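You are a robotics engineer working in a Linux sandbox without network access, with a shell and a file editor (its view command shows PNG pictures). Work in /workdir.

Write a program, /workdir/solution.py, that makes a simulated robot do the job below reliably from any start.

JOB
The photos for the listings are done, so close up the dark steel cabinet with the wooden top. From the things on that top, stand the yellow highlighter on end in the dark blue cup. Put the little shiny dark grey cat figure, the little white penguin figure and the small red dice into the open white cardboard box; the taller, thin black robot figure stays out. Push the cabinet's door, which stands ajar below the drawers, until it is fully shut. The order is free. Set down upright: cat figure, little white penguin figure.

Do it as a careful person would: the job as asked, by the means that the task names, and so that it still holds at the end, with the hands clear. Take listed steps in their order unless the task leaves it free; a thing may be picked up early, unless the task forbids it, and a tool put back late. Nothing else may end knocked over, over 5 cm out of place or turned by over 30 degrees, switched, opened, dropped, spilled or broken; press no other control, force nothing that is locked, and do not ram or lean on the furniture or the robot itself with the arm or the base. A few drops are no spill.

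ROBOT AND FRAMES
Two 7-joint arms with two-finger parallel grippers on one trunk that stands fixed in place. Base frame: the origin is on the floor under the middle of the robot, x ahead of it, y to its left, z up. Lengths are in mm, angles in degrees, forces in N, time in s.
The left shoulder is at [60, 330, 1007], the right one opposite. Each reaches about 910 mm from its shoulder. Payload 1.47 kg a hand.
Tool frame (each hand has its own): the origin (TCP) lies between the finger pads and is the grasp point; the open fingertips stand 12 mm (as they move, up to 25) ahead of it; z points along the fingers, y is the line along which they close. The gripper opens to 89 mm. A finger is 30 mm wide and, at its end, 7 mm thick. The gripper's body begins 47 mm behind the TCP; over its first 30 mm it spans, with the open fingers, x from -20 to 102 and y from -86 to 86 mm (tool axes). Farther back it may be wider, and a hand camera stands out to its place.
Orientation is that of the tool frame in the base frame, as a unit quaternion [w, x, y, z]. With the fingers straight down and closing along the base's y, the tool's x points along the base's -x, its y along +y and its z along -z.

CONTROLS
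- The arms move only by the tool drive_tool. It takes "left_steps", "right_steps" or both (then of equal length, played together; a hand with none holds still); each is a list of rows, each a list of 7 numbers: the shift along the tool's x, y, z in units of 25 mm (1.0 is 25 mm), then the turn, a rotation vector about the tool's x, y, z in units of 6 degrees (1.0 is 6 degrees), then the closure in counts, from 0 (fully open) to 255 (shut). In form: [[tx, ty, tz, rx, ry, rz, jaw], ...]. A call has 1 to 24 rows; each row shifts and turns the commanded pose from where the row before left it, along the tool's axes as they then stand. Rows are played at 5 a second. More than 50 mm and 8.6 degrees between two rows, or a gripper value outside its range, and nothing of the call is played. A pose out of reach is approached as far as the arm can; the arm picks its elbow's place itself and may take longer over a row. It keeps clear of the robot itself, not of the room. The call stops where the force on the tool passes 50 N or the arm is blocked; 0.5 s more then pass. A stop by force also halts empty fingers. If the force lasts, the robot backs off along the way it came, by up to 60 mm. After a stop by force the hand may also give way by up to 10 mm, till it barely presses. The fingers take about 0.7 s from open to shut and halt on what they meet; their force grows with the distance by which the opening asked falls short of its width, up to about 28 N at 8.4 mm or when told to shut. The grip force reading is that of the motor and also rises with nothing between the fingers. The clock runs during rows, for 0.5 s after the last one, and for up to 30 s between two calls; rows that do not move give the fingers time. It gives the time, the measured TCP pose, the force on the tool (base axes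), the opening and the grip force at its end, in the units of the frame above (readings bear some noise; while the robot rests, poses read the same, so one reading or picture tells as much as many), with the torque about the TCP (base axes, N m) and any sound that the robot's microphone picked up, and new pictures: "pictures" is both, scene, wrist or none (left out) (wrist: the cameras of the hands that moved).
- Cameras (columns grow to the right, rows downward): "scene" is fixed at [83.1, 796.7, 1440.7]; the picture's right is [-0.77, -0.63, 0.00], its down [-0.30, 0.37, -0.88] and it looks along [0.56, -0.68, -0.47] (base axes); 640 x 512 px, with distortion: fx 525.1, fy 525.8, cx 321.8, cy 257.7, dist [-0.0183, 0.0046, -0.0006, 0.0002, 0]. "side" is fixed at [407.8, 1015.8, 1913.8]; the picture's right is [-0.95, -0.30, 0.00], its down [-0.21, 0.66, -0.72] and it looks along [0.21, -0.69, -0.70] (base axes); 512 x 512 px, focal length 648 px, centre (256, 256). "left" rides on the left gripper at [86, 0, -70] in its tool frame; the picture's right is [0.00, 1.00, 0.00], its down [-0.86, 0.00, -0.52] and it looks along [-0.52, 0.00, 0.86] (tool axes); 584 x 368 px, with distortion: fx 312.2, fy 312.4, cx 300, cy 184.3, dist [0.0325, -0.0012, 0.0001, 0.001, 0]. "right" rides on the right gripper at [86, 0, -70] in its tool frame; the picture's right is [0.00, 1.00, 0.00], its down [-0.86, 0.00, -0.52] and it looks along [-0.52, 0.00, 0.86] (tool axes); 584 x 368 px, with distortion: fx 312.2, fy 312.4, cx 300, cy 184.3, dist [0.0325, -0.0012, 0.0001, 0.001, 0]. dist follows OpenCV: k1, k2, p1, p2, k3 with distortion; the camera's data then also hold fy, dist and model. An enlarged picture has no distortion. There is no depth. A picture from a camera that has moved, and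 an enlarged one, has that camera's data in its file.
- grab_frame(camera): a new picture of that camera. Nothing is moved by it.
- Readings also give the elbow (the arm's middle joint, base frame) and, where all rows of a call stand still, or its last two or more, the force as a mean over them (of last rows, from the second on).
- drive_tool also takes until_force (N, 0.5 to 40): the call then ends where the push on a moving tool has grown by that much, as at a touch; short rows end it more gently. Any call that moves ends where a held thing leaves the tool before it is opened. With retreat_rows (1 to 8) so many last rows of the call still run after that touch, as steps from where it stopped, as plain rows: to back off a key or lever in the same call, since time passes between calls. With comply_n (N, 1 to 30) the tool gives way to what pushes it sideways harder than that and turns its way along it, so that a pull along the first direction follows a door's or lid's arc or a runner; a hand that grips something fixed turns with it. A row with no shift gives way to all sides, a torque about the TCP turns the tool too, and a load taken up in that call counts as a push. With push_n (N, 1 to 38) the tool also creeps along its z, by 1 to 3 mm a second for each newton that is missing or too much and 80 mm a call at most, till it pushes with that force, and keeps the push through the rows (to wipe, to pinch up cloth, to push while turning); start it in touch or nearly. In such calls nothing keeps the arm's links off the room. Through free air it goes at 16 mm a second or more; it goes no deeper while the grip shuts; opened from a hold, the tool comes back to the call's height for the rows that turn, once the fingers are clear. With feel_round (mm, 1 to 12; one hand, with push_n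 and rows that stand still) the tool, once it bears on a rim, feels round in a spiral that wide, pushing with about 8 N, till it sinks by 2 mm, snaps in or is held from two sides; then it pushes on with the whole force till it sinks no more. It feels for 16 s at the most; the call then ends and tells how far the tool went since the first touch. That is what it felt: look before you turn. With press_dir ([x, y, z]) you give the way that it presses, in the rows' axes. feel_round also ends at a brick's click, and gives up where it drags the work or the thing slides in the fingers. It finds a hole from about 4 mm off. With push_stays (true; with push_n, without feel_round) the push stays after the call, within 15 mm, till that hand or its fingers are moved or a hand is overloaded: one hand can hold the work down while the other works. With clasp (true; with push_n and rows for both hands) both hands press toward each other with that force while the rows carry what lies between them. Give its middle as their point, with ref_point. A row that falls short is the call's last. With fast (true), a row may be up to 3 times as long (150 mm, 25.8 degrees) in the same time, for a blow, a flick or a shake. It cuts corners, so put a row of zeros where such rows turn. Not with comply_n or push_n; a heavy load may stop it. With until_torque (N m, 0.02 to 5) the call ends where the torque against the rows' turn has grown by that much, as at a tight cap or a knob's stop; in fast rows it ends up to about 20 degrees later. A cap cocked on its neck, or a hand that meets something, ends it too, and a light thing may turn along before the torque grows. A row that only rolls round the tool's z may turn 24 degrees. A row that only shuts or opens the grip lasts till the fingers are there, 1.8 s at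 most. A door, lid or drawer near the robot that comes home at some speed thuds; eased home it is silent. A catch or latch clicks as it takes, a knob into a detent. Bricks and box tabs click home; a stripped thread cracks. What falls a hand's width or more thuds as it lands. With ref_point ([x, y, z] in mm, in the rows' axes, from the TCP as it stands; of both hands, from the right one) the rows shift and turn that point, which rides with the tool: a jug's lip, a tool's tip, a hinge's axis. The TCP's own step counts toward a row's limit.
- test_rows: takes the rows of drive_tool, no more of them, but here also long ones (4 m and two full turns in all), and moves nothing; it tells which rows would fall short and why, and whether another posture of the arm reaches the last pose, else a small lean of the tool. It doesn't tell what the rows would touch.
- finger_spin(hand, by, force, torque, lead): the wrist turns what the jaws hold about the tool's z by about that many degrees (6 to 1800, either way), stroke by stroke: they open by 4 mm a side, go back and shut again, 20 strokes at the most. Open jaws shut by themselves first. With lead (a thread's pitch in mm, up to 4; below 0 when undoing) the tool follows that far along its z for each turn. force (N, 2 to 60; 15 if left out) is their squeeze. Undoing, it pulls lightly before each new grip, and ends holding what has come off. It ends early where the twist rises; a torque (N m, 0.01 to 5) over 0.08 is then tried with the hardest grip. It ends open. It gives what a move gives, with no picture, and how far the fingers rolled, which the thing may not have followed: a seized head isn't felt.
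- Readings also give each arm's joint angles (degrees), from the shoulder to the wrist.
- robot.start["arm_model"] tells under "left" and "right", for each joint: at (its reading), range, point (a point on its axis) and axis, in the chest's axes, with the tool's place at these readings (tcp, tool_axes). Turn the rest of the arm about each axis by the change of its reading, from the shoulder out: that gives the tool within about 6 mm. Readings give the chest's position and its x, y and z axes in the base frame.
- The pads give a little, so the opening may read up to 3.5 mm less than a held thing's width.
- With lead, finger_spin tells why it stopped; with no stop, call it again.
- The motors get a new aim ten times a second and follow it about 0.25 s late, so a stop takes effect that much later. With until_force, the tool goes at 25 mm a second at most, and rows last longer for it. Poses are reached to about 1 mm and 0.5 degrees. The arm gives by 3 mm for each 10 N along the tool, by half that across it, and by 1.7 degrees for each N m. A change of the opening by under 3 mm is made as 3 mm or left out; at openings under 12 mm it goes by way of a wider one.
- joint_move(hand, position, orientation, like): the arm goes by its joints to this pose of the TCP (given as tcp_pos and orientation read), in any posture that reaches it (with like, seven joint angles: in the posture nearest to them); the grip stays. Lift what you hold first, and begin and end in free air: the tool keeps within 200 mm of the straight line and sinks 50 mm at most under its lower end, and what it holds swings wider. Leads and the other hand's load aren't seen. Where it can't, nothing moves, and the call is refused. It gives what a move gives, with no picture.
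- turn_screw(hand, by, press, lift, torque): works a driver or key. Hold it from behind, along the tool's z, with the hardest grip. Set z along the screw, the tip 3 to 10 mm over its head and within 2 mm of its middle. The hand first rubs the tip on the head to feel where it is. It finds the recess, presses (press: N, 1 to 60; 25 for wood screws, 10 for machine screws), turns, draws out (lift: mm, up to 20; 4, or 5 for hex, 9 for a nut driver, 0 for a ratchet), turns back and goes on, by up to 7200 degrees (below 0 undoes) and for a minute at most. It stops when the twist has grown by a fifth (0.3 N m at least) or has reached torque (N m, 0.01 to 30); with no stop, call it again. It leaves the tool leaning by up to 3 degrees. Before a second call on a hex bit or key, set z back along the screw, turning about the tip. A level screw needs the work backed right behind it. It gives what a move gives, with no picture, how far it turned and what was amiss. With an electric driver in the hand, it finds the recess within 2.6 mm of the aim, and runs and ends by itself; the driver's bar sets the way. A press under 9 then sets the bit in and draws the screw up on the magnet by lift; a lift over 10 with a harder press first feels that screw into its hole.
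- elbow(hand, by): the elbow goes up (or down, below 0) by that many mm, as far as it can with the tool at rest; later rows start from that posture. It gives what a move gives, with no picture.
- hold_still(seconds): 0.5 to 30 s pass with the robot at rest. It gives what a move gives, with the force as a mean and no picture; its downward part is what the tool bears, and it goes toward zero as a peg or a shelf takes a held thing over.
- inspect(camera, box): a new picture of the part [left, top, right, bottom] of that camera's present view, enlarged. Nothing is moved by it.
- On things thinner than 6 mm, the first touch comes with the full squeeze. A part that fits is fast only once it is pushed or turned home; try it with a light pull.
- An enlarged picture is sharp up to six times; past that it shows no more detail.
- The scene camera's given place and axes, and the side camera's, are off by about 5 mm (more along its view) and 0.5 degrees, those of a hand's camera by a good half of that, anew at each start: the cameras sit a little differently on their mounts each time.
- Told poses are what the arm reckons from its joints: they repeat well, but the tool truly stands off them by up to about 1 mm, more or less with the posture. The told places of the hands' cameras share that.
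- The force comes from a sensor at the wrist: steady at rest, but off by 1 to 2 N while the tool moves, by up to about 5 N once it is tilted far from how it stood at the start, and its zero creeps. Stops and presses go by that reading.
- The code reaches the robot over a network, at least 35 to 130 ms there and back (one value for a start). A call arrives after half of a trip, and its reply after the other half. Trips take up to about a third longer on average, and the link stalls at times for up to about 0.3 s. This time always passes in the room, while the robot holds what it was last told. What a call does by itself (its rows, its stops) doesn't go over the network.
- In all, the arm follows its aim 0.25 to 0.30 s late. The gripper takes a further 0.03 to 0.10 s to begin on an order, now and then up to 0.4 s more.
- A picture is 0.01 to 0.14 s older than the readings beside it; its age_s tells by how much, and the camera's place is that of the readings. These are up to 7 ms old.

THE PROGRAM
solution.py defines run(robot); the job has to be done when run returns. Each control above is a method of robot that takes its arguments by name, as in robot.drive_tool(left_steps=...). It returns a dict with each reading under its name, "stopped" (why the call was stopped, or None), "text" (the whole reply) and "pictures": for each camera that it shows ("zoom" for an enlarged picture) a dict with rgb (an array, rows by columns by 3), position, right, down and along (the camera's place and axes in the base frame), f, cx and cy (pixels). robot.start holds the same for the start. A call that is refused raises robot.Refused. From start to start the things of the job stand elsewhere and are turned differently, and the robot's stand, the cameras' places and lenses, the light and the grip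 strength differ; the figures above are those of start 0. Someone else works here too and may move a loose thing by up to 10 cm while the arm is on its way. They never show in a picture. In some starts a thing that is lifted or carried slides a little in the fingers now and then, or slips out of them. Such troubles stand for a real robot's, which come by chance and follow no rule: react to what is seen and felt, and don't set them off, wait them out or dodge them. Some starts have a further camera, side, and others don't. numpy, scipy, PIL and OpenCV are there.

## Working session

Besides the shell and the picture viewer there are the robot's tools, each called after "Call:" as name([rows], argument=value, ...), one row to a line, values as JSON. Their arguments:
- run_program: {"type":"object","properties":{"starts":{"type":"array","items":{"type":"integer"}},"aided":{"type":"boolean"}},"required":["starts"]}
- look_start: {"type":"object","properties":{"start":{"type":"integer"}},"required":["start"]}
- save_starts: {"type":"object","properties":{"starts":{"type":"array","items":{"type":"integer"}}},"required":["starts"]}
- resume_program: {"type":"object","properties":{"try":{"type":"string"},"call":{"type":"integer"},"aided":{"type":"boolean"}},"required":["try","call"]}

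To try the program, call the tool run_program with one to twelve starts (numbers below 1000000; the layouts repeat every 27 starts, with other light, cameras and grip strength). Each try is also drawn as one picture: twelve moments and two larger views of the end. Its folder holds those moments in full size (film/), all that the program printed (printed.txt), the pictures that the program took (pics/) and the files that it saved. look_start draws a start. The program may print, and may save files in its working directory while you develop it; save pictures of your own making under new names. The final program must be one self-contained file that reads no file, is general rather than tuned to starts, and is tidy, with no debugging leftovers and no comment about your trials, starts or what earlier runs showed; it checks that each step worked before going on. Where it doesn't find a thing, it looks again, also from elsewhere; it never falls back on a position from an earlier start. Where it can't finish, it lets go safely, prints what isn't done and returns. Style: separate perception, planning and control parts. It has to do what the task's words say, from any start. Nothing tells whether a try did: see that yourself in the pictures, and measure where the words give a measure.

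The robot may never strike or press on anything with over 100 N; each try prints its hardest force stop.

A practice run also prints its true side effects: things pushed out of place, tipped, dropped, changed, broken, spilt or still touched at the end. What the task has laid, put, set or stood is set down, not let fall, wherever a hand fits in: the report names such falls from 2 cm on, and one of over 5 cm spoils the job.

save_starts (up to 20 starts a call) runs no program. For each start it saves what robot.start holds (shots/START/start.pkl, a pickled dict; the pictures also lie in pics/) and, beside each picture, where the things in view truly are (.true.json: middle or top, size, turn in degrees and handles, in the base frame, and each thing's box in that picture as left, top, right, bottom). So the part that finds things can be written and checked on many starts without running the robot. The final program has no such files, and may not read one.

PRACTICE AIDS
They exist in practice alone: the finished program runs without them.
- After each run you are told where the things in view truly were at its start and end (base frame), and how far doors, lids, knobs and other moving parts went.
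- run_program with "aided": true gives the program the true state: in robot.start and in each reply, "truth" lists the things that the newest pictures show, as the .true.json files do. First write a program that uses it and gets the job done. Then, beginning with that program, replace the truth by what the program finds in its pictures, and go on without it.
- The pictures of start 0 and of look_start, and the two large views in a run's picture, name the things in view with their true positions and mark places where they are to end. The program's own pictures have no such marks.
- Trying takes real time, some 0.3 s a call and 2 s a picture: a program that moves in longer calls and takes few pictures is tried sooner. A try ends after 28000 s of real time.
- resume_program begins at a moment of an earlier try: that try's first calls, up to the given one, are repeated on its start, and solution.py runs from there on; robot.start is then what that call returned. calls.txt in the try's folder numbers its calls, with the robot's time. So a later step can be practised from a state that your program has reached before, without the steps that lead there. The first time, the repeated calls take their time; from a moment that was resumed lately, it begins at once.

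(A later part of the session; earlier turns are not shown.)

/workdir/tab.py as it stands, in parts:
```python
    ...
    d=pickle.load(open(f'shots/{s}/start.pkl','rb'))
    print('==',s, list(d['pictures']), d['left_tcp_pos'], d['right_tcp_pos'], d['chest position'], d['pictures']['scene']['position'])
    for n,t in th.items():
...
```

View /workdir/v/a.png

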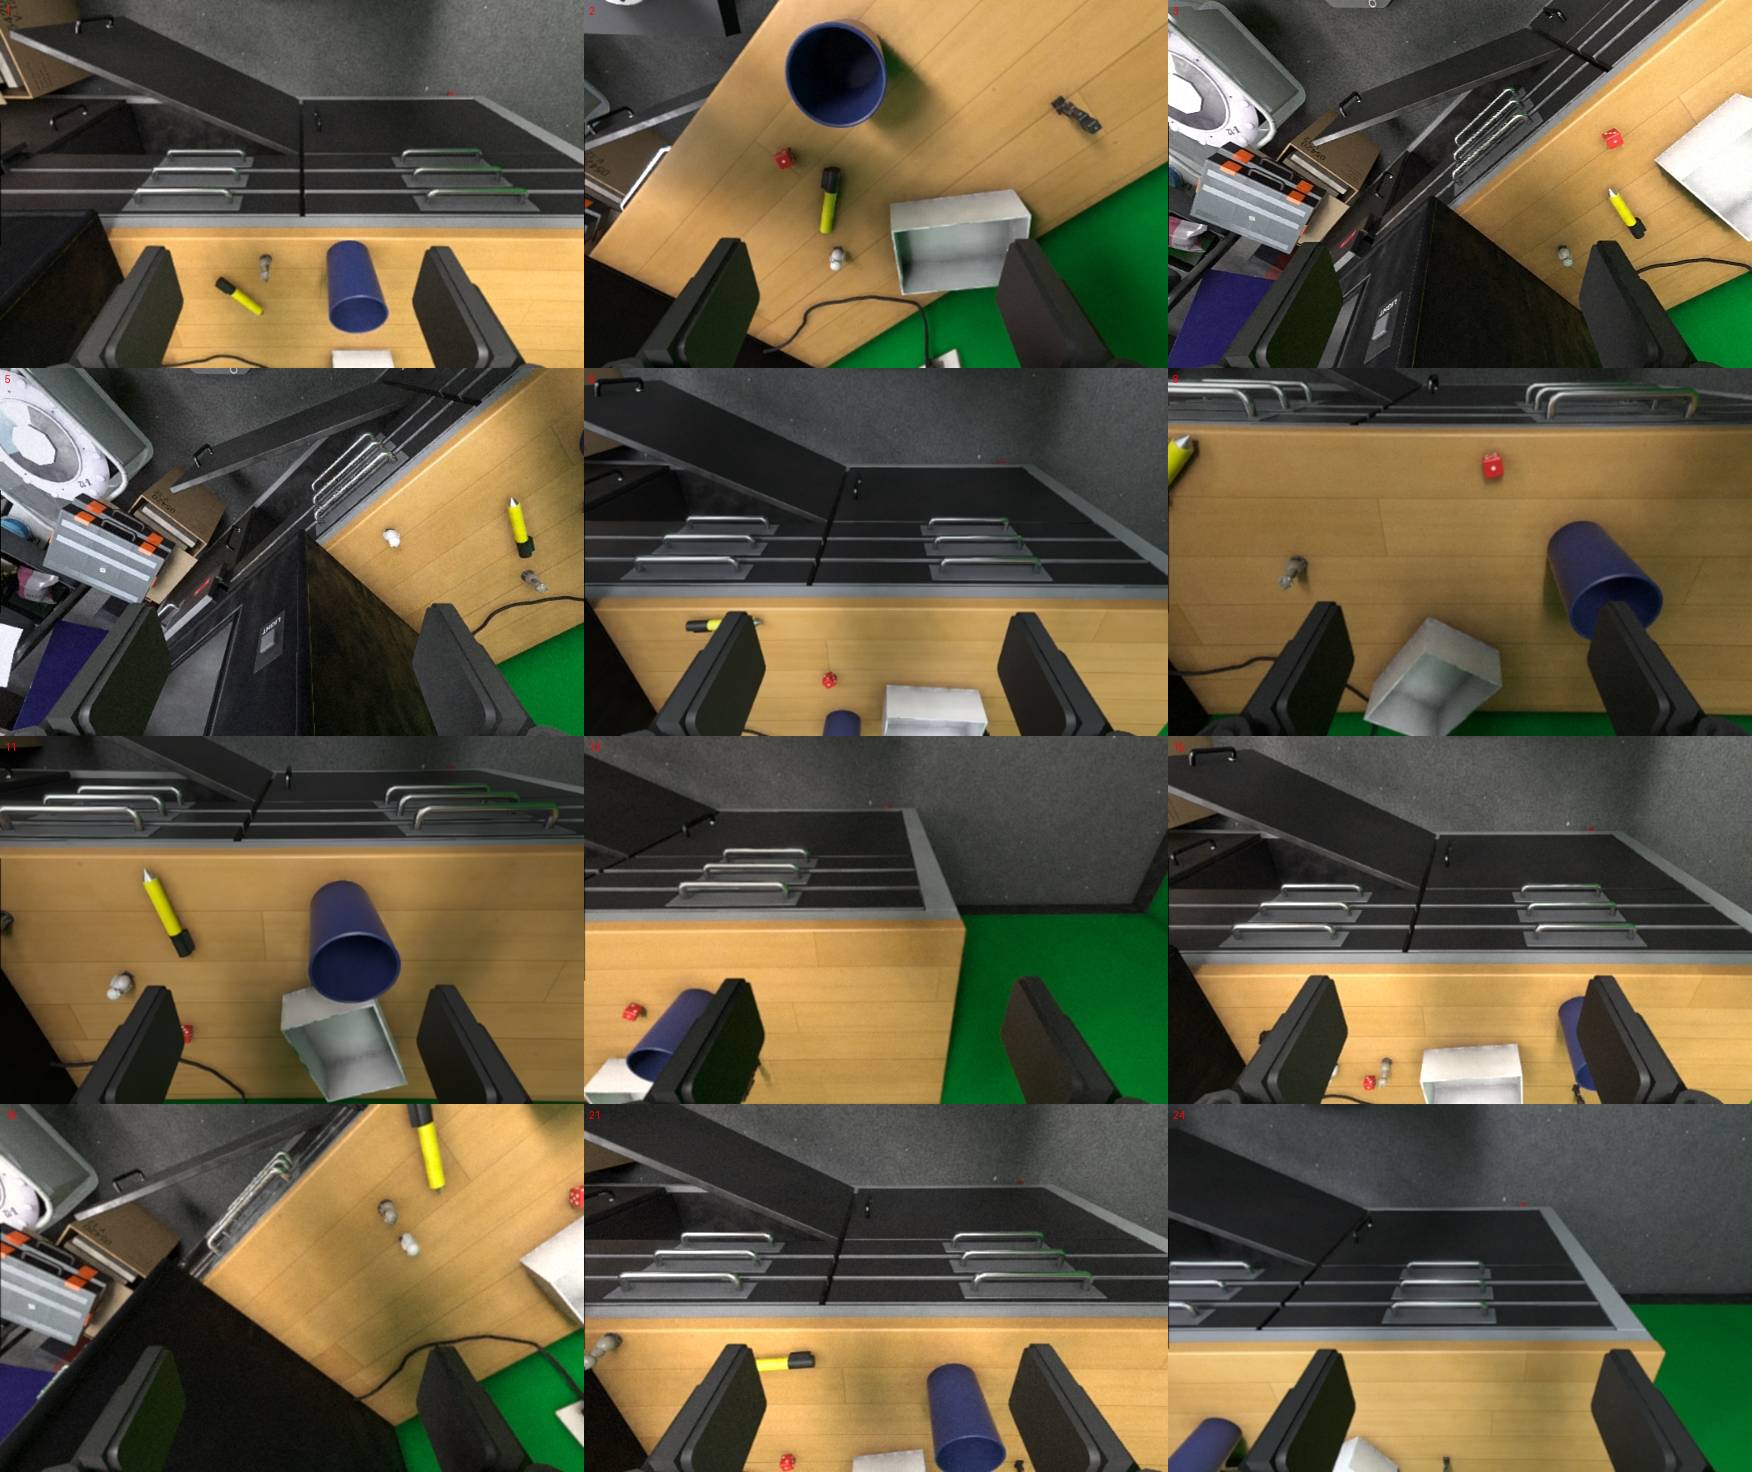

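View /workdir/v/b.png

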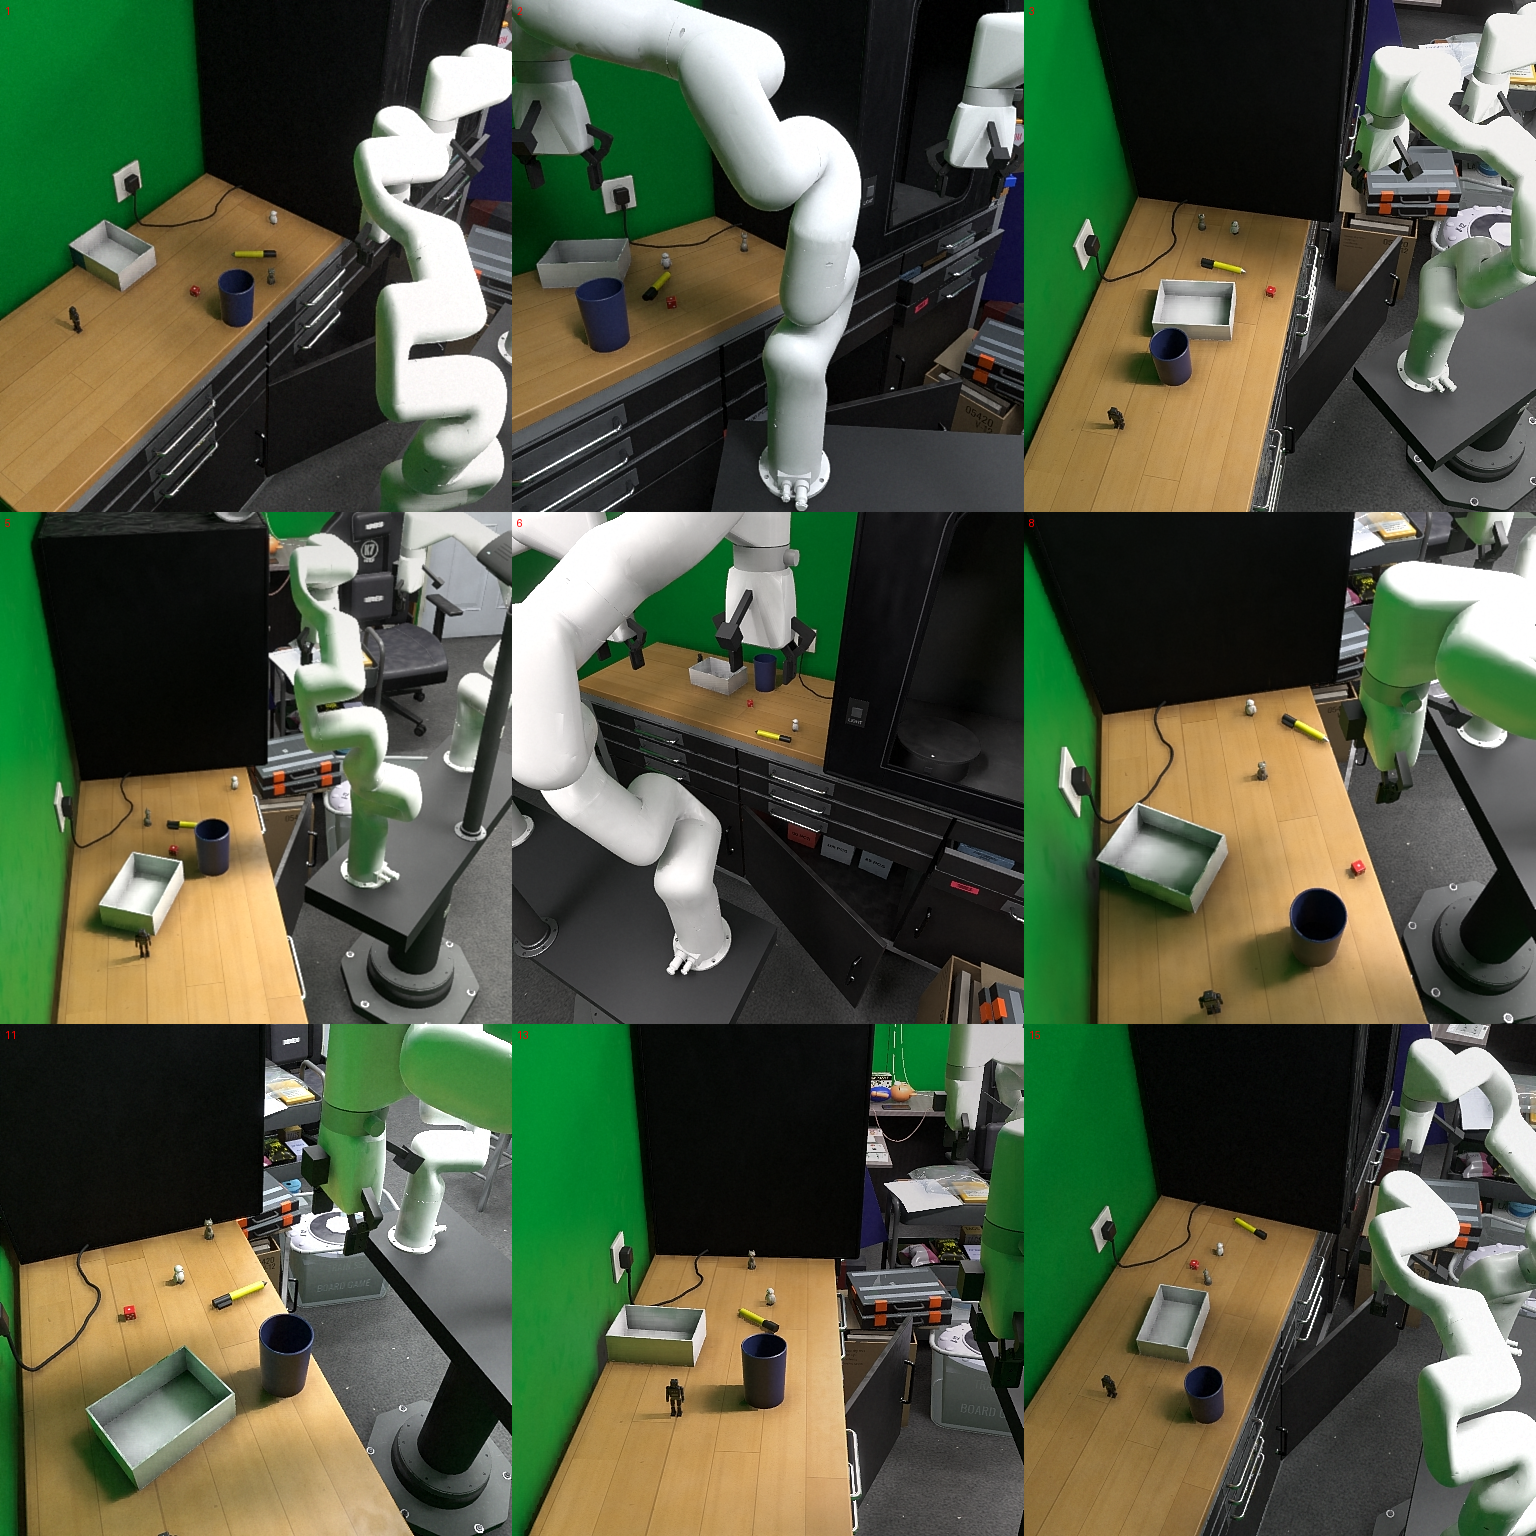

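View /workdir/v/c.png

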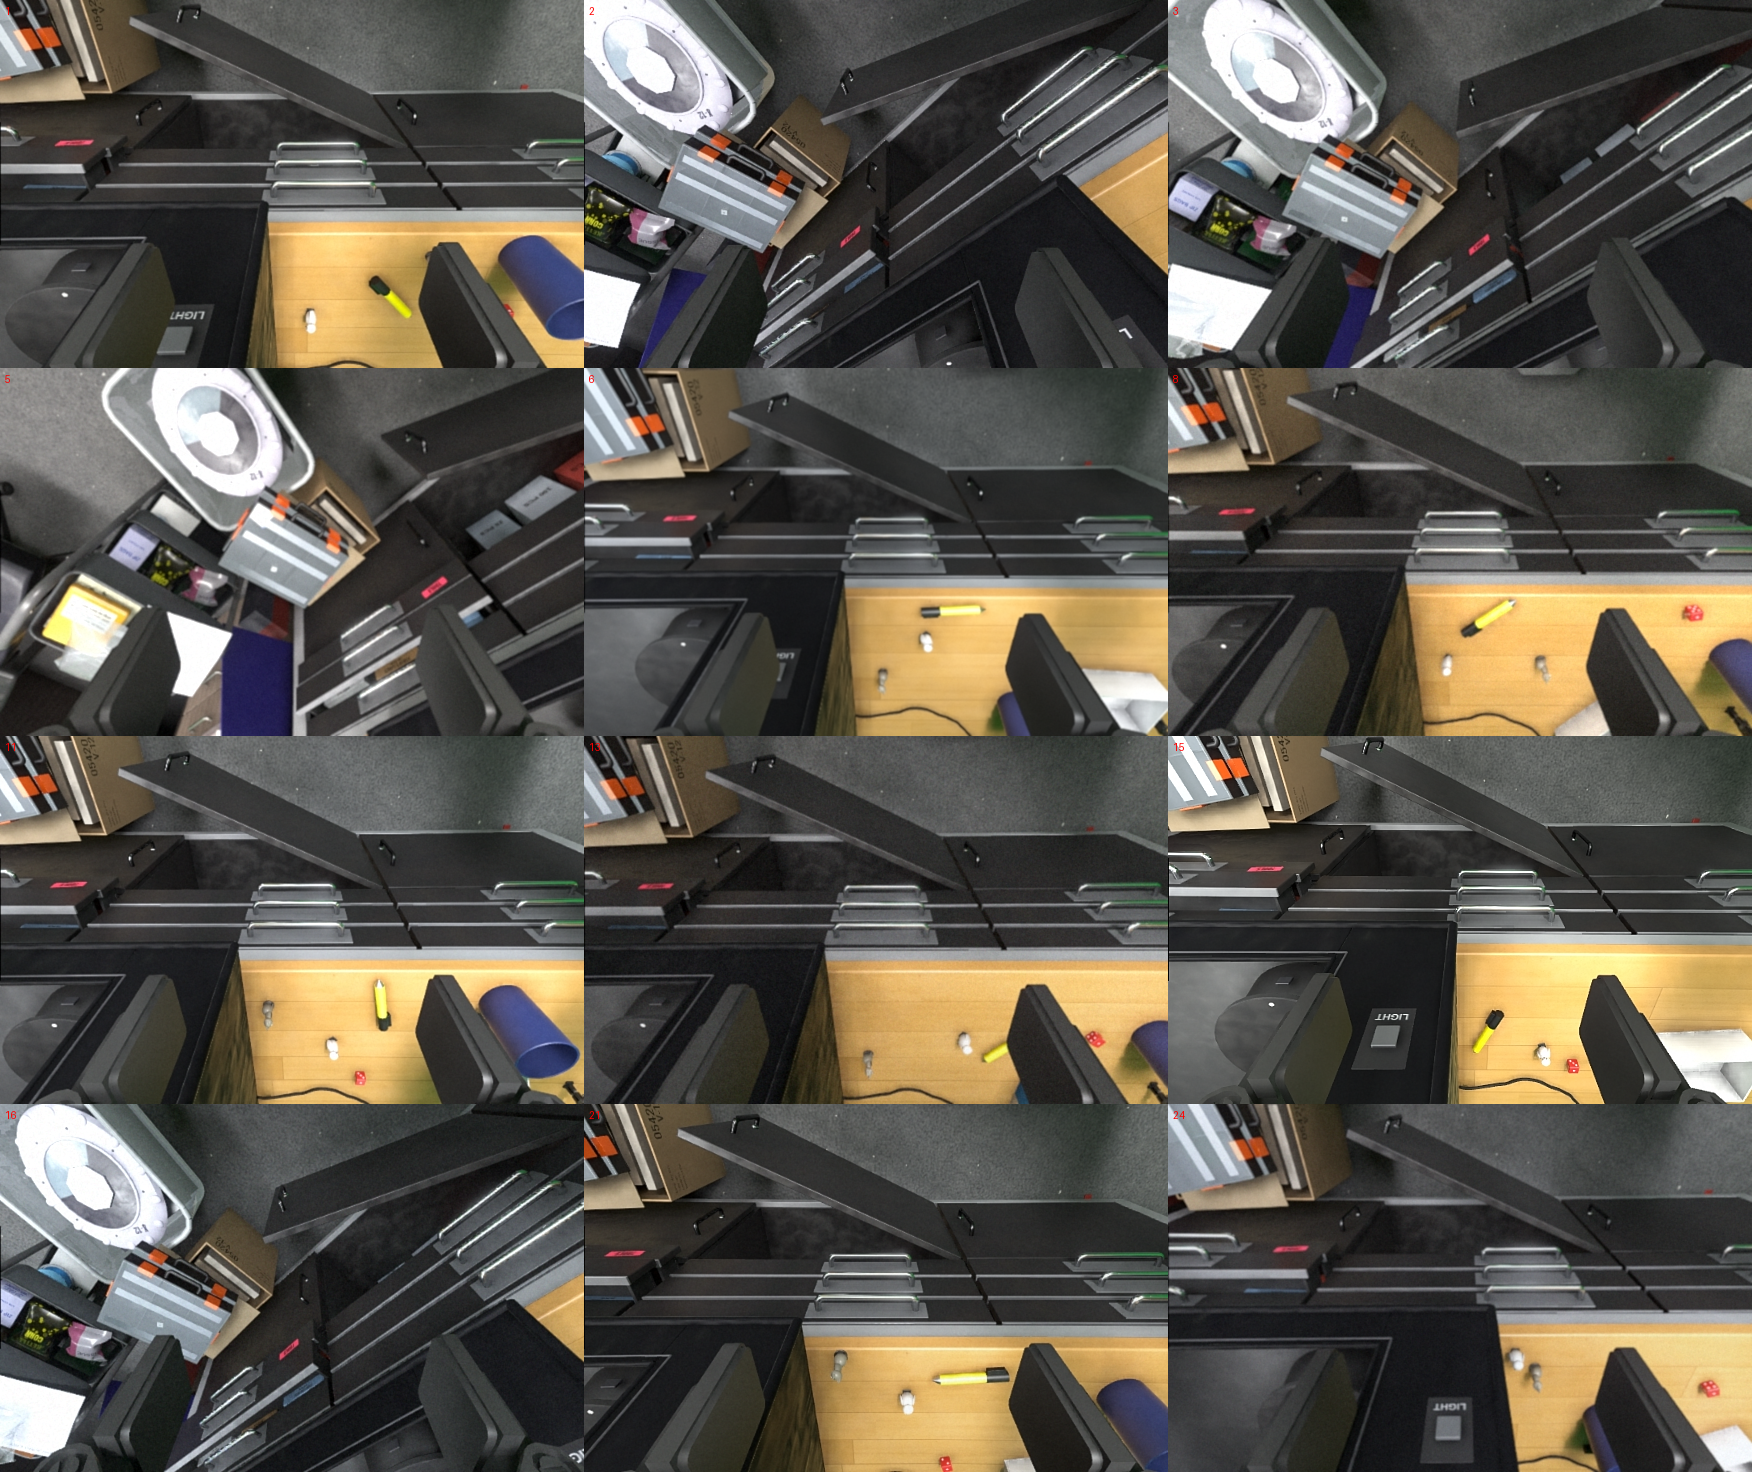

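```bash
cd /workdir; cat > dev.py <<'E'
"""development helpers (not part of the solution)"""
import json,glob,pickle,numpy as np,cv2
from PIL import Image,ImageDraw
def load(s): return pickle.load(open(f'/workdir/shots/{s}/start.pkl','rb'))
def truth(s):
    th={}
    for k in (s%27,s%27+27,s):
        for f in glob.glob(f'/workdir/shots/{k}/pics/*.true.json'):
            for t in json.load(open(f))['things']: th[t['name']]=t
    return th
def frame(s):
    t=truth(s)['second cabinet door']; p=np.array(t['pivot'],float); h=np.array(t['handles'][0])-p
    a=np.degrees(np.arctan2(h[1],h[0])-np.arctan2(-518,-274)); a=round(a/5)*5
    c,sn=np.cos(np.radians(a)),np.sin(np.radians(a))
    return p,np.array([[c,-sn,0],[sn,c,0],[0,0,1]]),a
def proj(p,P):
    P=np.asarray(P,float)-p['position']
    z=P@p['along']; x=P@p['right']/z; y=P@p['down']/z
    if 'dist' in p and p['dist'] is not None:
        k1,k2,p1,p2,k3=p['dist']; r=x*x+y*y; g=1+k1*r+k2*r*r+k3*r**3
        x,y=x*g+2*p1*x*y+p2*(r+2*x*x), y*g+p1*(r+2*y*y)+2*p2*x*y
    return np.stack([p['f']*x+p['cx'],p.get('fy',p['f'])*y+p['cy']],-1),z
def ray(p,uv):
    uv=np.asarray(uv,float).reshape(-1,1,2)
    K=np.array([[p['f'],0,p['cx']],[0,p.get('fy',p['f']),p['cy']],[0,0,1]])
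    n=cv2.undistortPoints(uv,K,np.array(p.get('dist',np.zeros(5)),float)).reshape(-1,2)
    d=n[:,:1]*p['right']+n[:,1:]*p['down']+p['along']
    return d/np.linalg.norm(d,axis=1,keepdims=True)
def warp(p,P):
    uv,z=proj(p,P); uv=uv.astype(np.float32); uv[z<=0]=-10
    return cv2.remap(p['rgb'],uv[...,0],uv[...,1],cv2.INTER_LINEAR)
def montage(ims,n,path):
    w=max(i.shape[1] for i in ims);h=max(i.shape[0] for i in ims)
    M=np.zeros((h*((len(ims)+n-1)//n),w*n,3),np.uint8)
    for i,im in enumerate(ims): M[h*(i//n):h*(i//n)+im.shape[0],w*(i%n):w*(i%n)+im.shape[1]]=im
    Image.fromarray(M).save(path)
E
cat > t1.py <<'E'
from dev import *
import warnings; warnings.simplefilter('ignore')
xs=np.arange(500,-120,-1.);ys=np.arange(760,-420,-1.)
X,Y=np.meshgrid(xs,ys,indexing='ij')
acc=[]
for s in range(40):
    d=load(s);p,R,a=frame(s)
    P=np.stack([X,Y,0*X+930],-1)@R.T+p
    for c in ('scene','side'):
        im=warp(d['pictures'][c],P); acc.append(im)
acc=np.array(acc); out=np.zeros(acc.shape[1:],np.uint8)
for i in range(acc.shape[1]):
    a=acc[:,i].astype(np.float32); a[a.sum(-1)==0]=np.nan
    out[i]=np.nan_to_num(np.nanmedian(a,0))
for x in range(-100,501,100): cv2.line(out,(0,500-x),(15,500-x),(255,0,0)); cv2.putText(out,str(x),(18,504-x),0,.4,(255,0,0))
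for y in range(-400,761,100): cv2.line(out,(760-y,0),(760-y,15),(255,0,0)); cv2.putText(out,str(y),(750-y,28),0,.4,(255,0,0))
Image.fromarray(out).save('v/a.png')
for s in range(27):
    p,R,a=frame(s);th=truth(s)
    f=lambda q:tuple(int(v) for v in (R.T@(np.array(q)-p))[:2])
    print(s,a,'L',f([60,330,0]),'R',f([60,-330,0]),*[n.split()[-2 if 'fig' in n else -1][:3]+str(f(th[n].get('centre',th[n].get('top'))))+str(int(th[n]['yaw']-a)) for n in ['highlighter','pen cup','open white box','little cat figure','little penguin figure','dice','little robot figure'] if n in th])
E
python3 t1.py
```

```text
0 0 L (-499, 160) R (-499, -500) hig(19, -138)84 cup(114, 277)20 box(358, 169)-143 cat(81, -245)-118 pen(187, -237)51 dic(135, 184)93
1 0 L (-499, 260) R (-499, -400) hig(127, -107)-141 cup(36, 79)-107 box(385, 127)-180 cat(39, -58)-135 pen(168, -238)-8 dic(158, 85)-79
2 45 L (-233, 21) R (-700, -445) hig(185, 36)124 cup(80, 195)-216 box(350, 125)54 cat(211, -221)29 pen(258, -24)-124 dic(104, 50)-115 rob(290, 331)-180
3 45 L (-333, -28) R (-799, -495) hig(180, -105)-8 box(203, 42)8 cat(261, -224)3 pen(174, -225)-132 dic(50, -53)-13
4 0 L (-549, 210) R (-549, -450) hig(34, -149)-165 cup(238, 176)-103 box(203, -11)169 cat(115, -244)22 pen(7, -248)-11 dic(73, 174)170
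5 45 L (-283, -28) R (-750, -495) hig(176, -57)-15 cup(126, 88)-20 box(288, 181)66 cat(275, -90)-85 pen(42, -205)44 dic(216, 31)66
6 0 L (-499, 460) R (-499, -200) hig(24, -114)-86 cup(291, 53)-158 box(245, 219)86 cat(195, -235)47 pen(88, -154)-132 dic(153, 38)-55
7 0 L (-499, 260) R (-499, -400) hig(88, -225)1 cup(106, 148)-76 box(343, 117)115 cat(143, -75)-137 pen(210, -237)-99 dic(207, 104)-56
8 0 L (-449, 410) R (-449, -250) hig(43, -170)-49 cup(127, 267)128 box(340, 85)146 cat(147, -70)-174 pen(142, -242)151 dic(26, 161)103 rob(291, 330)180
9 45 L (-282, 21) R (-749, -445) hig(118, -152)-197 cup(241, 159)80 box(192, -11)-205 cat(219, -230)-51 pen(21, 21)21 dic(162, 106)-64
10 0 L (-499, 360) R (-499, -300) hig(22, -45)72 cup(45, 101)88 box(281, 102)-28 cat(165, -18)-137 pen(197, -249)-35 dic(119, 146)166
11 0 L (-499, 360) R (-499, -300) hig(68, -67)11 cup(62, 130)74 box(256, 146)22 cat(70, -262)180 pen(164, -148)-141 dic(268, -88)-5
12 0 L (-449, 410) R (-449, -250) hig(20, -54)-110 cup(148, -26)139 box(332, 122)48 cat(293, -228)14 pen(46, -257)-130 dic(205, 118)21
13 0 L (-499, 360) R (-499, -300) hig(167, 16)139 cup(141, 272)137 box(362, 122)-4 cat(201, -242)-160 pen(147, -65)149 dic(145, 168)-121
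14 0 L (-549, 210) R (-549, -450) hig(44, -97)173 cup(102, 222)-98 box(299, 138)140 cat(247, -199)-156 pen(111, 2)-115 dic(252, -86)87
15 0 L (-499, 460) R (-499, -200) hig(168, -249)157 box(227, 124)96 cat(208, -38)114 pen(215, -140)-70 dic(261, -77)2
16 45 L (-282, 21) R (-749, -445) hig(65, 22)-201 box(334, 118)-88 cat(94, -51)-47 pen(145, -57)-17 dic(241, 118)-204
17 0 L (-549, 210) R (-549, -450) hig(162, -79)-99 cup(45, 185)110 box(313, 137)68 cat(85, -16)-173 pen(81, -216)23 dic(150, 116)-52
18 0 L (-549, 310) R (-549, -350) hig(63, 99)-58 cup(89, 292)-148 box(287, 134)-87 cat(132, -106)-37 pen(30, -263)36 dic(50, 17)-14
19 0 L (-499, 260) R (-499, -400) hig(97, -115)-57 cup(187, 8)143 box(369, 169)159 cat(78, -260)102 pen(159, -170)67 dic(88, 190)-170
20 45 L (-283, 20) R (-750, -446) hig(243, -165)6 cup(82, 106)101 box(311, 132)-90 cat(109, -161)-97 pen(155, -243)52 dic(208, 27)-83
21 0 L (-499, 360) R (-499, -300) hig(46, -51)95 cup(92, 193)-88 box(347, 118)-170 cat(10, -249)48 pen(89, -149)91 dic(274, -68)-72
22 0 L (-499, 160) R (-499, -500) hig(93, -129)-27 cup(126, 288)-110 box(368, 125)45 cat(294, -163)32 pen(220, -28)88 dic(182, 167)-134
23 45 L (-283, 20) R (-750, -446) hig(123, -142)-6 box(199, 138)-137 cat(156, -91)-81 pen(31, -122)-151 dic(69, -41)126
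24 0 L (-499, 210) R (-499, -450) hig(285, -54)-91 cup(188, -89)36 box(309, 124)123 cat(67, -225)11 pen(29, -261)86 dic(106, 69)-156
25 45 L (-383, -79) R (-849, -545) hig(43, -96)3 cup(205, 135)-123 box(188, -61)82 cat(216, -229)50 pen(85, -139)61 dic(109, 133)-174
26 0 L (-499, 260) R (-499, -400) hig(71, -133)121 cup(39, 308)100 box(218, 152)-11 cat(136, -211)138 pen(202, -230)-12 dic(33, 2)-45
```

View /workdir/v/a.png

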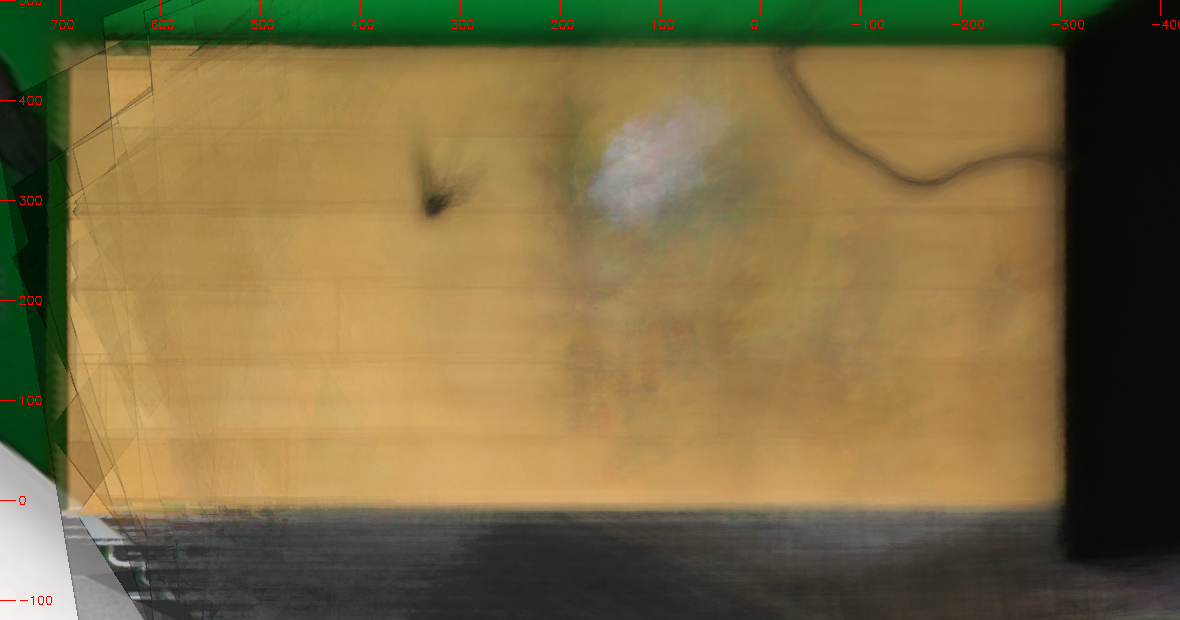

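```bash
cd /workdir; cat > t2.py <<'E'
from dev import *
import warnings; warnings.simplefilter('ignore')
def med(fn,us,vs,cams,gam=1,starts=range(40),base=False):
    U,V=np.meshgrid(us,vs); acc=[]
    for s in starts:
        d=load(s);p,R,a=frame(s)
        P=fn(U,V) if base else fn(U,V)@R.T+p
        for c in cams: acc.append(warp(d['pictures'][c],P))
    acc=np.array(acc); out=np.zeros(acc.shape[1:],np.uint8)
    for i in range(acc.shape[1]):
        a=acc[:,i].astype(np.float32); a[a.sum(-1)==0]=np.nan
        out[i]=255*(np.nan_to_num(np.nanmedian(a,0))/255)**gam
    for i,v in enumerate(vs):
        if v%100==0: cv2.line(out,(0,i),(15,i),(255,0,0)); cv2.putText(out,str(int(v)),(18,i+4),0,.4,(255,0,0))
    for i,u in enumerate(us):
        if u%100==0: cv2.line(out,(i,0),(i,15),(255,0,0)); cv2.putText(out,str(int(u)),(i-10,28),0,.4,(255,0,0))
    return out
if __name__=='__main__':
  a=med(lambda U,V:np.stack([0*U-10,U,V],-1),np.arange(300,-1000,-2.),np.arange(1000,-20,-2.),('left','right'),.6)
  c,s=np.cos(np.radians(25)),np.sin(np.radians(25))
  b=med(lambda U,V:np.stack([-U*s-10*c,-U*c+10*s,V],-1),np.arange(-100,700,2.),np.arange(1000,-20,-2.),('scene','side','right'),.6)
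  e=med(lambda U,V:np.stack([U,0*U-305,V],-1),np.arange(600,-300,-2.),np.arange(1900,880,-2.),('scene','side'),.5)
  f=med(lambda U,V:np.stack([U,V,0*U+740],-1),np.arange(-400,400,2.),np.arange(600,-600,-2.),('scene','side'),.6,base=True)
  montage([a,b,e,f],2,'v/a.png')
E
python3 t2.py
```

```text
(no output)
```

View /workdir/v/a.png

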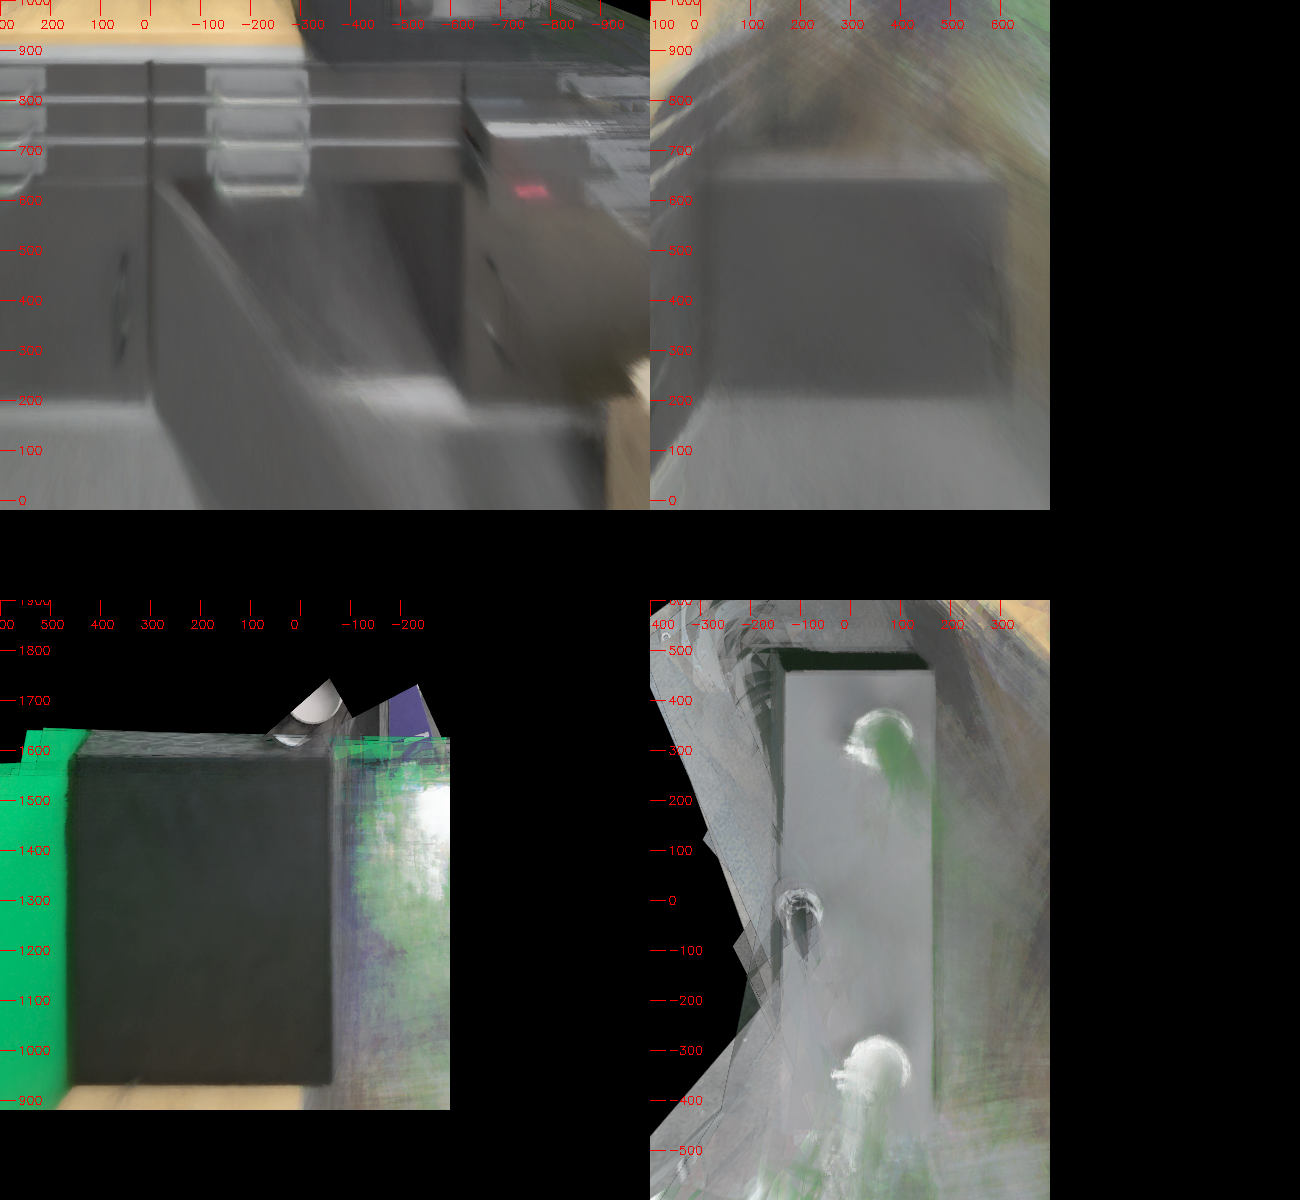

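```bash
cd /workdir; cat > kin0.py <<'E'
import numpy as np
from scipy.spatial.transform import Rotation as Rot
DH=[(0,0,267),(-90,0,0),(90,0,293),(90,52.5,0),(90,77.5,342.5),(90,0,0),(-90,76,97)]
def frames(q,hand):
    q=np.radians(q)*(np.array([-1,1,-1,1,-1,1,-1]) if hand=='left' else 1)
    T=np.eye(4);T[:3,3]=[60,330 if hand=='left' else -330,740];out=[]
    for (al,a,d),t in zip(DH,q):
        ca,sa,c,s=np.cos(np.radians(al)),np.sin(np.radians(al)),np.cos(t),np.sin(t)
        T=T@np.array([[c,-s,0,a],[s*ca,c*ca,-sa,-sa*d],[s*sa,c*sa,ca,ca*d],[0,0,0,1]]);out.append(T)
    return out
def quat(q): return Rot.from_quat([q[1],q[2],q[3],q[0]]).as_matrix()
if __name__=='__main__':
    from dev import *
    np.set_printoptions(precision=2,suppress=True)
    for s in (0,2,8,13):
        d=load(s)
        for h in ('left','right'):
            F=frames(d[h+'_joint angles'],h);T=F[-1]
            print(d[h+'_joint angles'],T[:3,:3].T@(d[h+'_tcp_pos']-T[:3,3]),Rot.from_matrix(T[:3,:3].T@quat(d[h+'_orientation'])).as_rotvec(degrees=True),F[3][:3,3]-d[h+'_elbow'])
E
python3 kin0.py
cat > solution.py <<'E'
import numpy as np, pickle, time
from scipy.spatial.transform import Rotation as Rot
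def quat(q): return Rot.from_quat([q[1],q[2],q[3],q[0]]).as_matrix()
def toq(R):
    q=Rot.from_matrix(R).as_quat(); return [float(q[3]),*map(float,q[:3])]
def ori(yaw,tilt):
    # fingers lean outward along yaw, camera on the outer/upper side
    return Rot.from_euler('ZY',[yaw,-tilt],degrees=True).as_matrix()@np.diag([1.,-1,-1])
LOG=[]
def run(robot):
    st={'r':robot.start}
    def rec(tag,r):
        st['r']=r; LOG.append((tag,r)); print(tag,r['clock'],r['left_tcp_pos'],r['left_joint angles'],r['left_gripper_width'],r['stopped']); return r
    def go(p,R,jaw=0,pics='none',step=45):
        r=st['r'];p0=np.array(r['left_tcp_pos']);R0=quat(r['left_orientation'])
        rv=Rot.from_matrix(R0.T@R).as_rotvec(degrees=True);n=int(max(1,np.ceil(np.linalg.norm(p-p0)/step),np.ceil(np.linalg.norm(rv)/8)))
        rows=[];Rc=R0
        for i in range(n):
            rows.append([*(Rc.T@(p-p0)/n/25),*(rv/n/6),jaw]);Rc=Rc@Rot.from_rotvec(rv/n,degrees=True).as_matrix()
        rows=[[float(v) for v in w] for w in rows]
        for i in range(0,n,24): r=rec('go',robot.drive_tool(left_steps=rows[i:i+24],pictures=pics if i+24>=n else 'none'))
        return r
    print(list(robot.start.keys()),[a for a in dir(robot) if a[0]!='_'])
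    r=rec('jm',robot.joint_move(hand='left',position=[450,250,1200],orientation=toq(ori(0,0)),like=[10,0,0,80,0,80,10]))
    print(r['text'])
    from_=np.array
    for yaw,jaw in ((0,0),(-50,0),(-50,200),(40,200),(40,255)):
        r=go(from_([620,330,1120.]),ori(yaw,0),jaw)
        r=rec('j',robot.drive_tool(left_steps=[[0,0,0,0,0,0,jaw]],pictures='wrist'))
        for cam in ('scene','side'):
            pc=robot.start['pictures'][cam];d=from_([620,330,1230.])-pc['position'];z=d@pc['along']
            u,v=pc['cx']+pc['f']*d@pc['right']/z,pc['cy']+pc['f']*d@pc['down']/z;w=pc['f']*190/z
            r=rec('z',robot.inspect(camera=cam,box=[int(max(0,u-w)),int(max(0,v-w)),int(u+w),int(v+w)])|{k:v for k,v in st['r'].items() if k not in('pictures','text')})
    print(r['text'])
    r=go(from_([600,100,1100.]),ori(-45,30),0,'wrist')
    r=go(from_([660,0,1040.]),ori(-80,45),0,'both')
    print(r['text'])
    r=robot.inspect(camera='left',box=[150,100,450,300]);LOG.append(('z',r));print(r['text'],list(r))
    t=robot.test_rows(left_steps=[[0,0,20,0,0,0,0]]);print(t)
    pickle.dump(LOG,open('log.pkl','wb'))
E
```

```text
[42.2, -13.8, 0.2, 77.4, 0.1, 116.5, -137.5] [17.29 14.72 -1.06] [ 17.04 -18.59   0.11] [-0.23 -0.44  0.07]
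[49.5, -19.1, -6.4, 80.2, -2.4, 118.7, -137.6] [  8.29 -13.44  35.26] [-13.57 -14.14   0.71] [ 0.3  -0.02 -0.06]
[-69.2, -7.1, -2.1, 81.3, -0.3, 105.8, 108.6] [-1.52  6.28 31.23] [-16.48  -5.61  -0.12] [-0.27 -0.5   0.34]
[47.2, -2.4, 7.0, 84.1, 0.2, 98.2, -125.9] [-9.47 13.32 64.78] [-9.54 -6.91 -0.03] [ 0.24 -0.46 -0.07]
[15.3, 24.1, 24.9, 50.8, -10.3, 106.9, -144.8] [ 142.11  204.81 -270.55] [ 47.81 -60.72 -13.49] [ 0.7  -0.36  0.02]
[65.1, -41.2, -20.4, 95.7, -15.8, 122.6, -139.2] [ 13.28   6.84 211.45] [ 8.49  7.24 -2.63] [-0.27 -0.18 -0.13]
[-32.2, -6.3, 0.3, 78.9, 0.0, 107.3, 148.2] [ 1.2  -0.75  1.  ] [-11.73 -18.8   -0.03] [ 0.1  -0.36  0.09]
[73.6, -34.4, -26.5, 93.1, -16.5, 117.4, -136.5] [  9.02   4.13 185.  ] [ 4.68  3.76 -1.59] [-0.52 -0.12  0.2 ]
```

Call:
run_program(starts=[0], aided=true)

```text
start 0: the program ran to its end; ended at 25 s after 25 calls; force stops 0; side effects: none; picture: runs/003_start0/film.png
truly, at the start (base frame, mm): highlighter middle [578.0, 32.0, 937.0], turned 84.0 degrees; pen cup top [673.0, 447.0, 934.0], turned 20.0 degrees; little cat figure middle [640.0, -75.0, 955.0], turned -118.0 degrees; open white box top [917.0, 339.0, 933.0], turned -143.0 degrees; little penguin figure middle [746.0, -67.0, 950.0], turned 51.0 degrees; dice middle [694.0, 354.0, 939.0], turned 93.0 degrees; second cabinet door middle [434.0, -121.0, 382.0], turned to 25.0 degrees (shut 0.0, open 110.0); light tent button middle [497.0, -185.0, 1130.0], slid to -0.0 (shut 0.0, open 2.0)
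truly, at the end (base frame, mm): highlighter middle [578.0, 32.0, 937.0], turned 84.0 degrees; pen cup top [673.0, 447.0, 934.0], turned 20.0 degrees; little cat figure middle [640.0, -75.0, 955.0], turned -118.0 degrees; open white box top [917.0, 339.0, 933.0], turned -143.0 degrees; little penguin figure middle [746.0, -67.0, 950.0], turned 51.0 degrees; dice middle [694.0, 354.0, 939.0], turned 93.0 degrees; second cabinet door middle [434.0, -121.0, 382.0], turned to 25.0 degrees (shut 0.0, open 110.0); light tent button middle [497.0, -185.0, 1130.0], slid to -0.0 (shut 0.0, open 2.0); second cabinet shallow drawer middle [713.0, -144.0, 812.0], slid to 0.0 (shut 0.0, open 320.0); light tent cord middle [931.0, 50.0, 946.0]; second cabinet tool drawer middle [711.0, -144.0, 729.0], slid to 0.0 (shut 0.0, open 320.0); turntable plate middle [655.0, -365.0, 1020.0], turned to -0.0 degrees (shut 0.0, open 360.0); photo turntable middle [655.0, -365.0, 975.0], turned -90.0 degrees; light tent plug middle [1018.0, 150.0, 1060.0], turned -90.0 degrees; second cabinet lowest drawer middle [711.0, -144.0, 644.0], slid to 0.0 (shut 0.0, open 320.0); open box middle [917.0, 339.0, 960.0], turned -143.0 degrees
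truly, parts that move: second cabinet door turns from 0 (shut) to 110 (open) degrees: 25 at the start, 25 to 25 on the way, 25 at the end; light tent button slides from 0 (shut) to 2 (open) mm: -0 at the start, -0 to -0 on the way, -0 at the end; third cabinet shallow drawer slides from 0 (shut) to 320 (open) mm: 0 at the start, 0 to 0 on the way, 0 at the end; third cabinet tool drawer slides from 0 (shut) to 320 (open) mm: 0 at the start, 0 to 0 on the way, 0 at the end; second cabinet shallow drawer slides from 0 (shut) to 320 (open) mm: 0 at the start, 0 to 0 on the way, 0 at the end; second cabinet tool drawer slides from 0 (shut) to 320 (open) mm: 0 at the start, 0 to 0 on the way, 0 at the end; turntable plate turns from 0 (shut) to 360 (open) degrees: -0 at the start, -0 to -0 on the way, -0 at the end; second cabinet lowest drawer slides from 0 (shut) to 320 (open) mm: 0 at the start, 0 to 0 on the way, 0 at the end
0, 22.0, 16.0], 'yaw': 84.0, 'tilt': 14, 'foot_top_z': [927.0, 948.0]}, {'name': 'pen cup', 'top': [673.0, 447.0, 934.0], 'size': [50.0, 50.0], 'yaw': 20.0}, {'name': 'little cat figure', 'centre': [640.0, -75.0, 955.0], 'size': [23.0, 20.0, 50.0], 'yaw': -118.0, 'tilt': 0, 'foot_top_z': [930.0, 980.0]}, {'name': 'open white box', 'top': [917.0, 339.0, 933.0], 'size': [140.0, 90.0], 'yaw': -143.0}, {'name': 'little penguin figure', 'centre': [746.0, -67.0, 950.0], 'size': [25.0, 17.0, 39.0], 'yaw': 51.0, 'tilt': 0, 'foot_top_z': [930.0, 969.0]}, {'name': 'dice', 'centre': [694.0, 354.0, 939.0], 'size': [19.0, 19.0, 19.0], 'yaw': 93.0, 'tilt': 0, 'foot_top_z': [930.0, 949.0]}, {'name': 'second cabinet door', 'centre': [434.0, -121.0, 382.0], 'handles': [[285.0, -348.0, 395.0]], 'moves': 'turns', 'axis': [0.0, 0.0, -1.0], 'pivot': [559.0, 170.0, 0.0],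 'now': 25.0, 'shut_open': [0.0, 110.0]}, {'name': 'light tent button', 'centre': [497.0, -185.0, 1130.0], 'handles': [[495.0, -185.0, 1130.0]], 'moves': 'slides', 'axis': [1.0, 0.0, 0.0], 'now': -0.0, 'shut_open': [0.0, 2.0]}, {'name': 'second cabinet shallow drawer', 'centre': [713.0, -144.0, 812.0], 'handles': [[532.0, -45.0, 828.0]], 'moves': 'slides', 'axis': [-1.0, 0.0, 0.0], 'now': 0.0, 'shut_open': [0.0, 320.0]}, {'name': 'light tent cord', 'centre': [931.0, 50.0, 946.0], 'corners': [[875.0, -126.0, 950.0], [1008.0, 153.0, 973.0], [987.0, 148.0, 934.0], [875.0, -126.0, 950.0]], 'top_z': 1030.0}, {'name': 'second cabinet tool drawer', 'centre': [711.0, -144.0, 729.0], 'handles': [[532.0, -45.0, 745.0]], 'moves': 'slides', 'axis': [-1.0, 0.0, 0.0], 'now': 0.0, 'shut_open': [0.0, 320.0]}, {'name': 'turntable plate', 'centre': [655.0, -365.0, 1020.0], 'moves': 'turns', 'axis': [0.0, 0.0, 1.0], 'pivot': [655.0, -365.0, 1018.0], 'now': -0.0, 'shut_open': [0.0, 360.0]}, {'name': 'photo turntable', 'centre': [655.0, -365.0, 975.0], 'size': [190.0, 185.0, 75.0], 'yaw': -90.0, 'tilt': 0, 'foot_top_z': [938.0, 1013.0]}, {'name': 'light tent plug', 'centre': [1018.0, 150.0, 1060.0], 'size': [36.0, 40.0, 43.0], 'yaw': -90.0, 'tilt': 90, 'foot_top_z': [1040.0, 1080.0]}, {'name': 'second cabinet lowest drawer', 'centre': [711.0, -144.0, 644.0], 'handles': [[532.0, -45.0, 660.0]], 'moves': 'slides', 'axis': [-1.0, 0.0, 0.0], 'now': 0.0, 'shut_open': [0.0, 320.0]}, {'name': 'open box', 'centre': [917.0, 339.0, 960.0], 'size': [170.0, 120.0, 60.0], 'yaw': -143.0, 'tilt': 0, 'foot_top_z': [930.0, 990.0]}], 'pictures': {}}
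```

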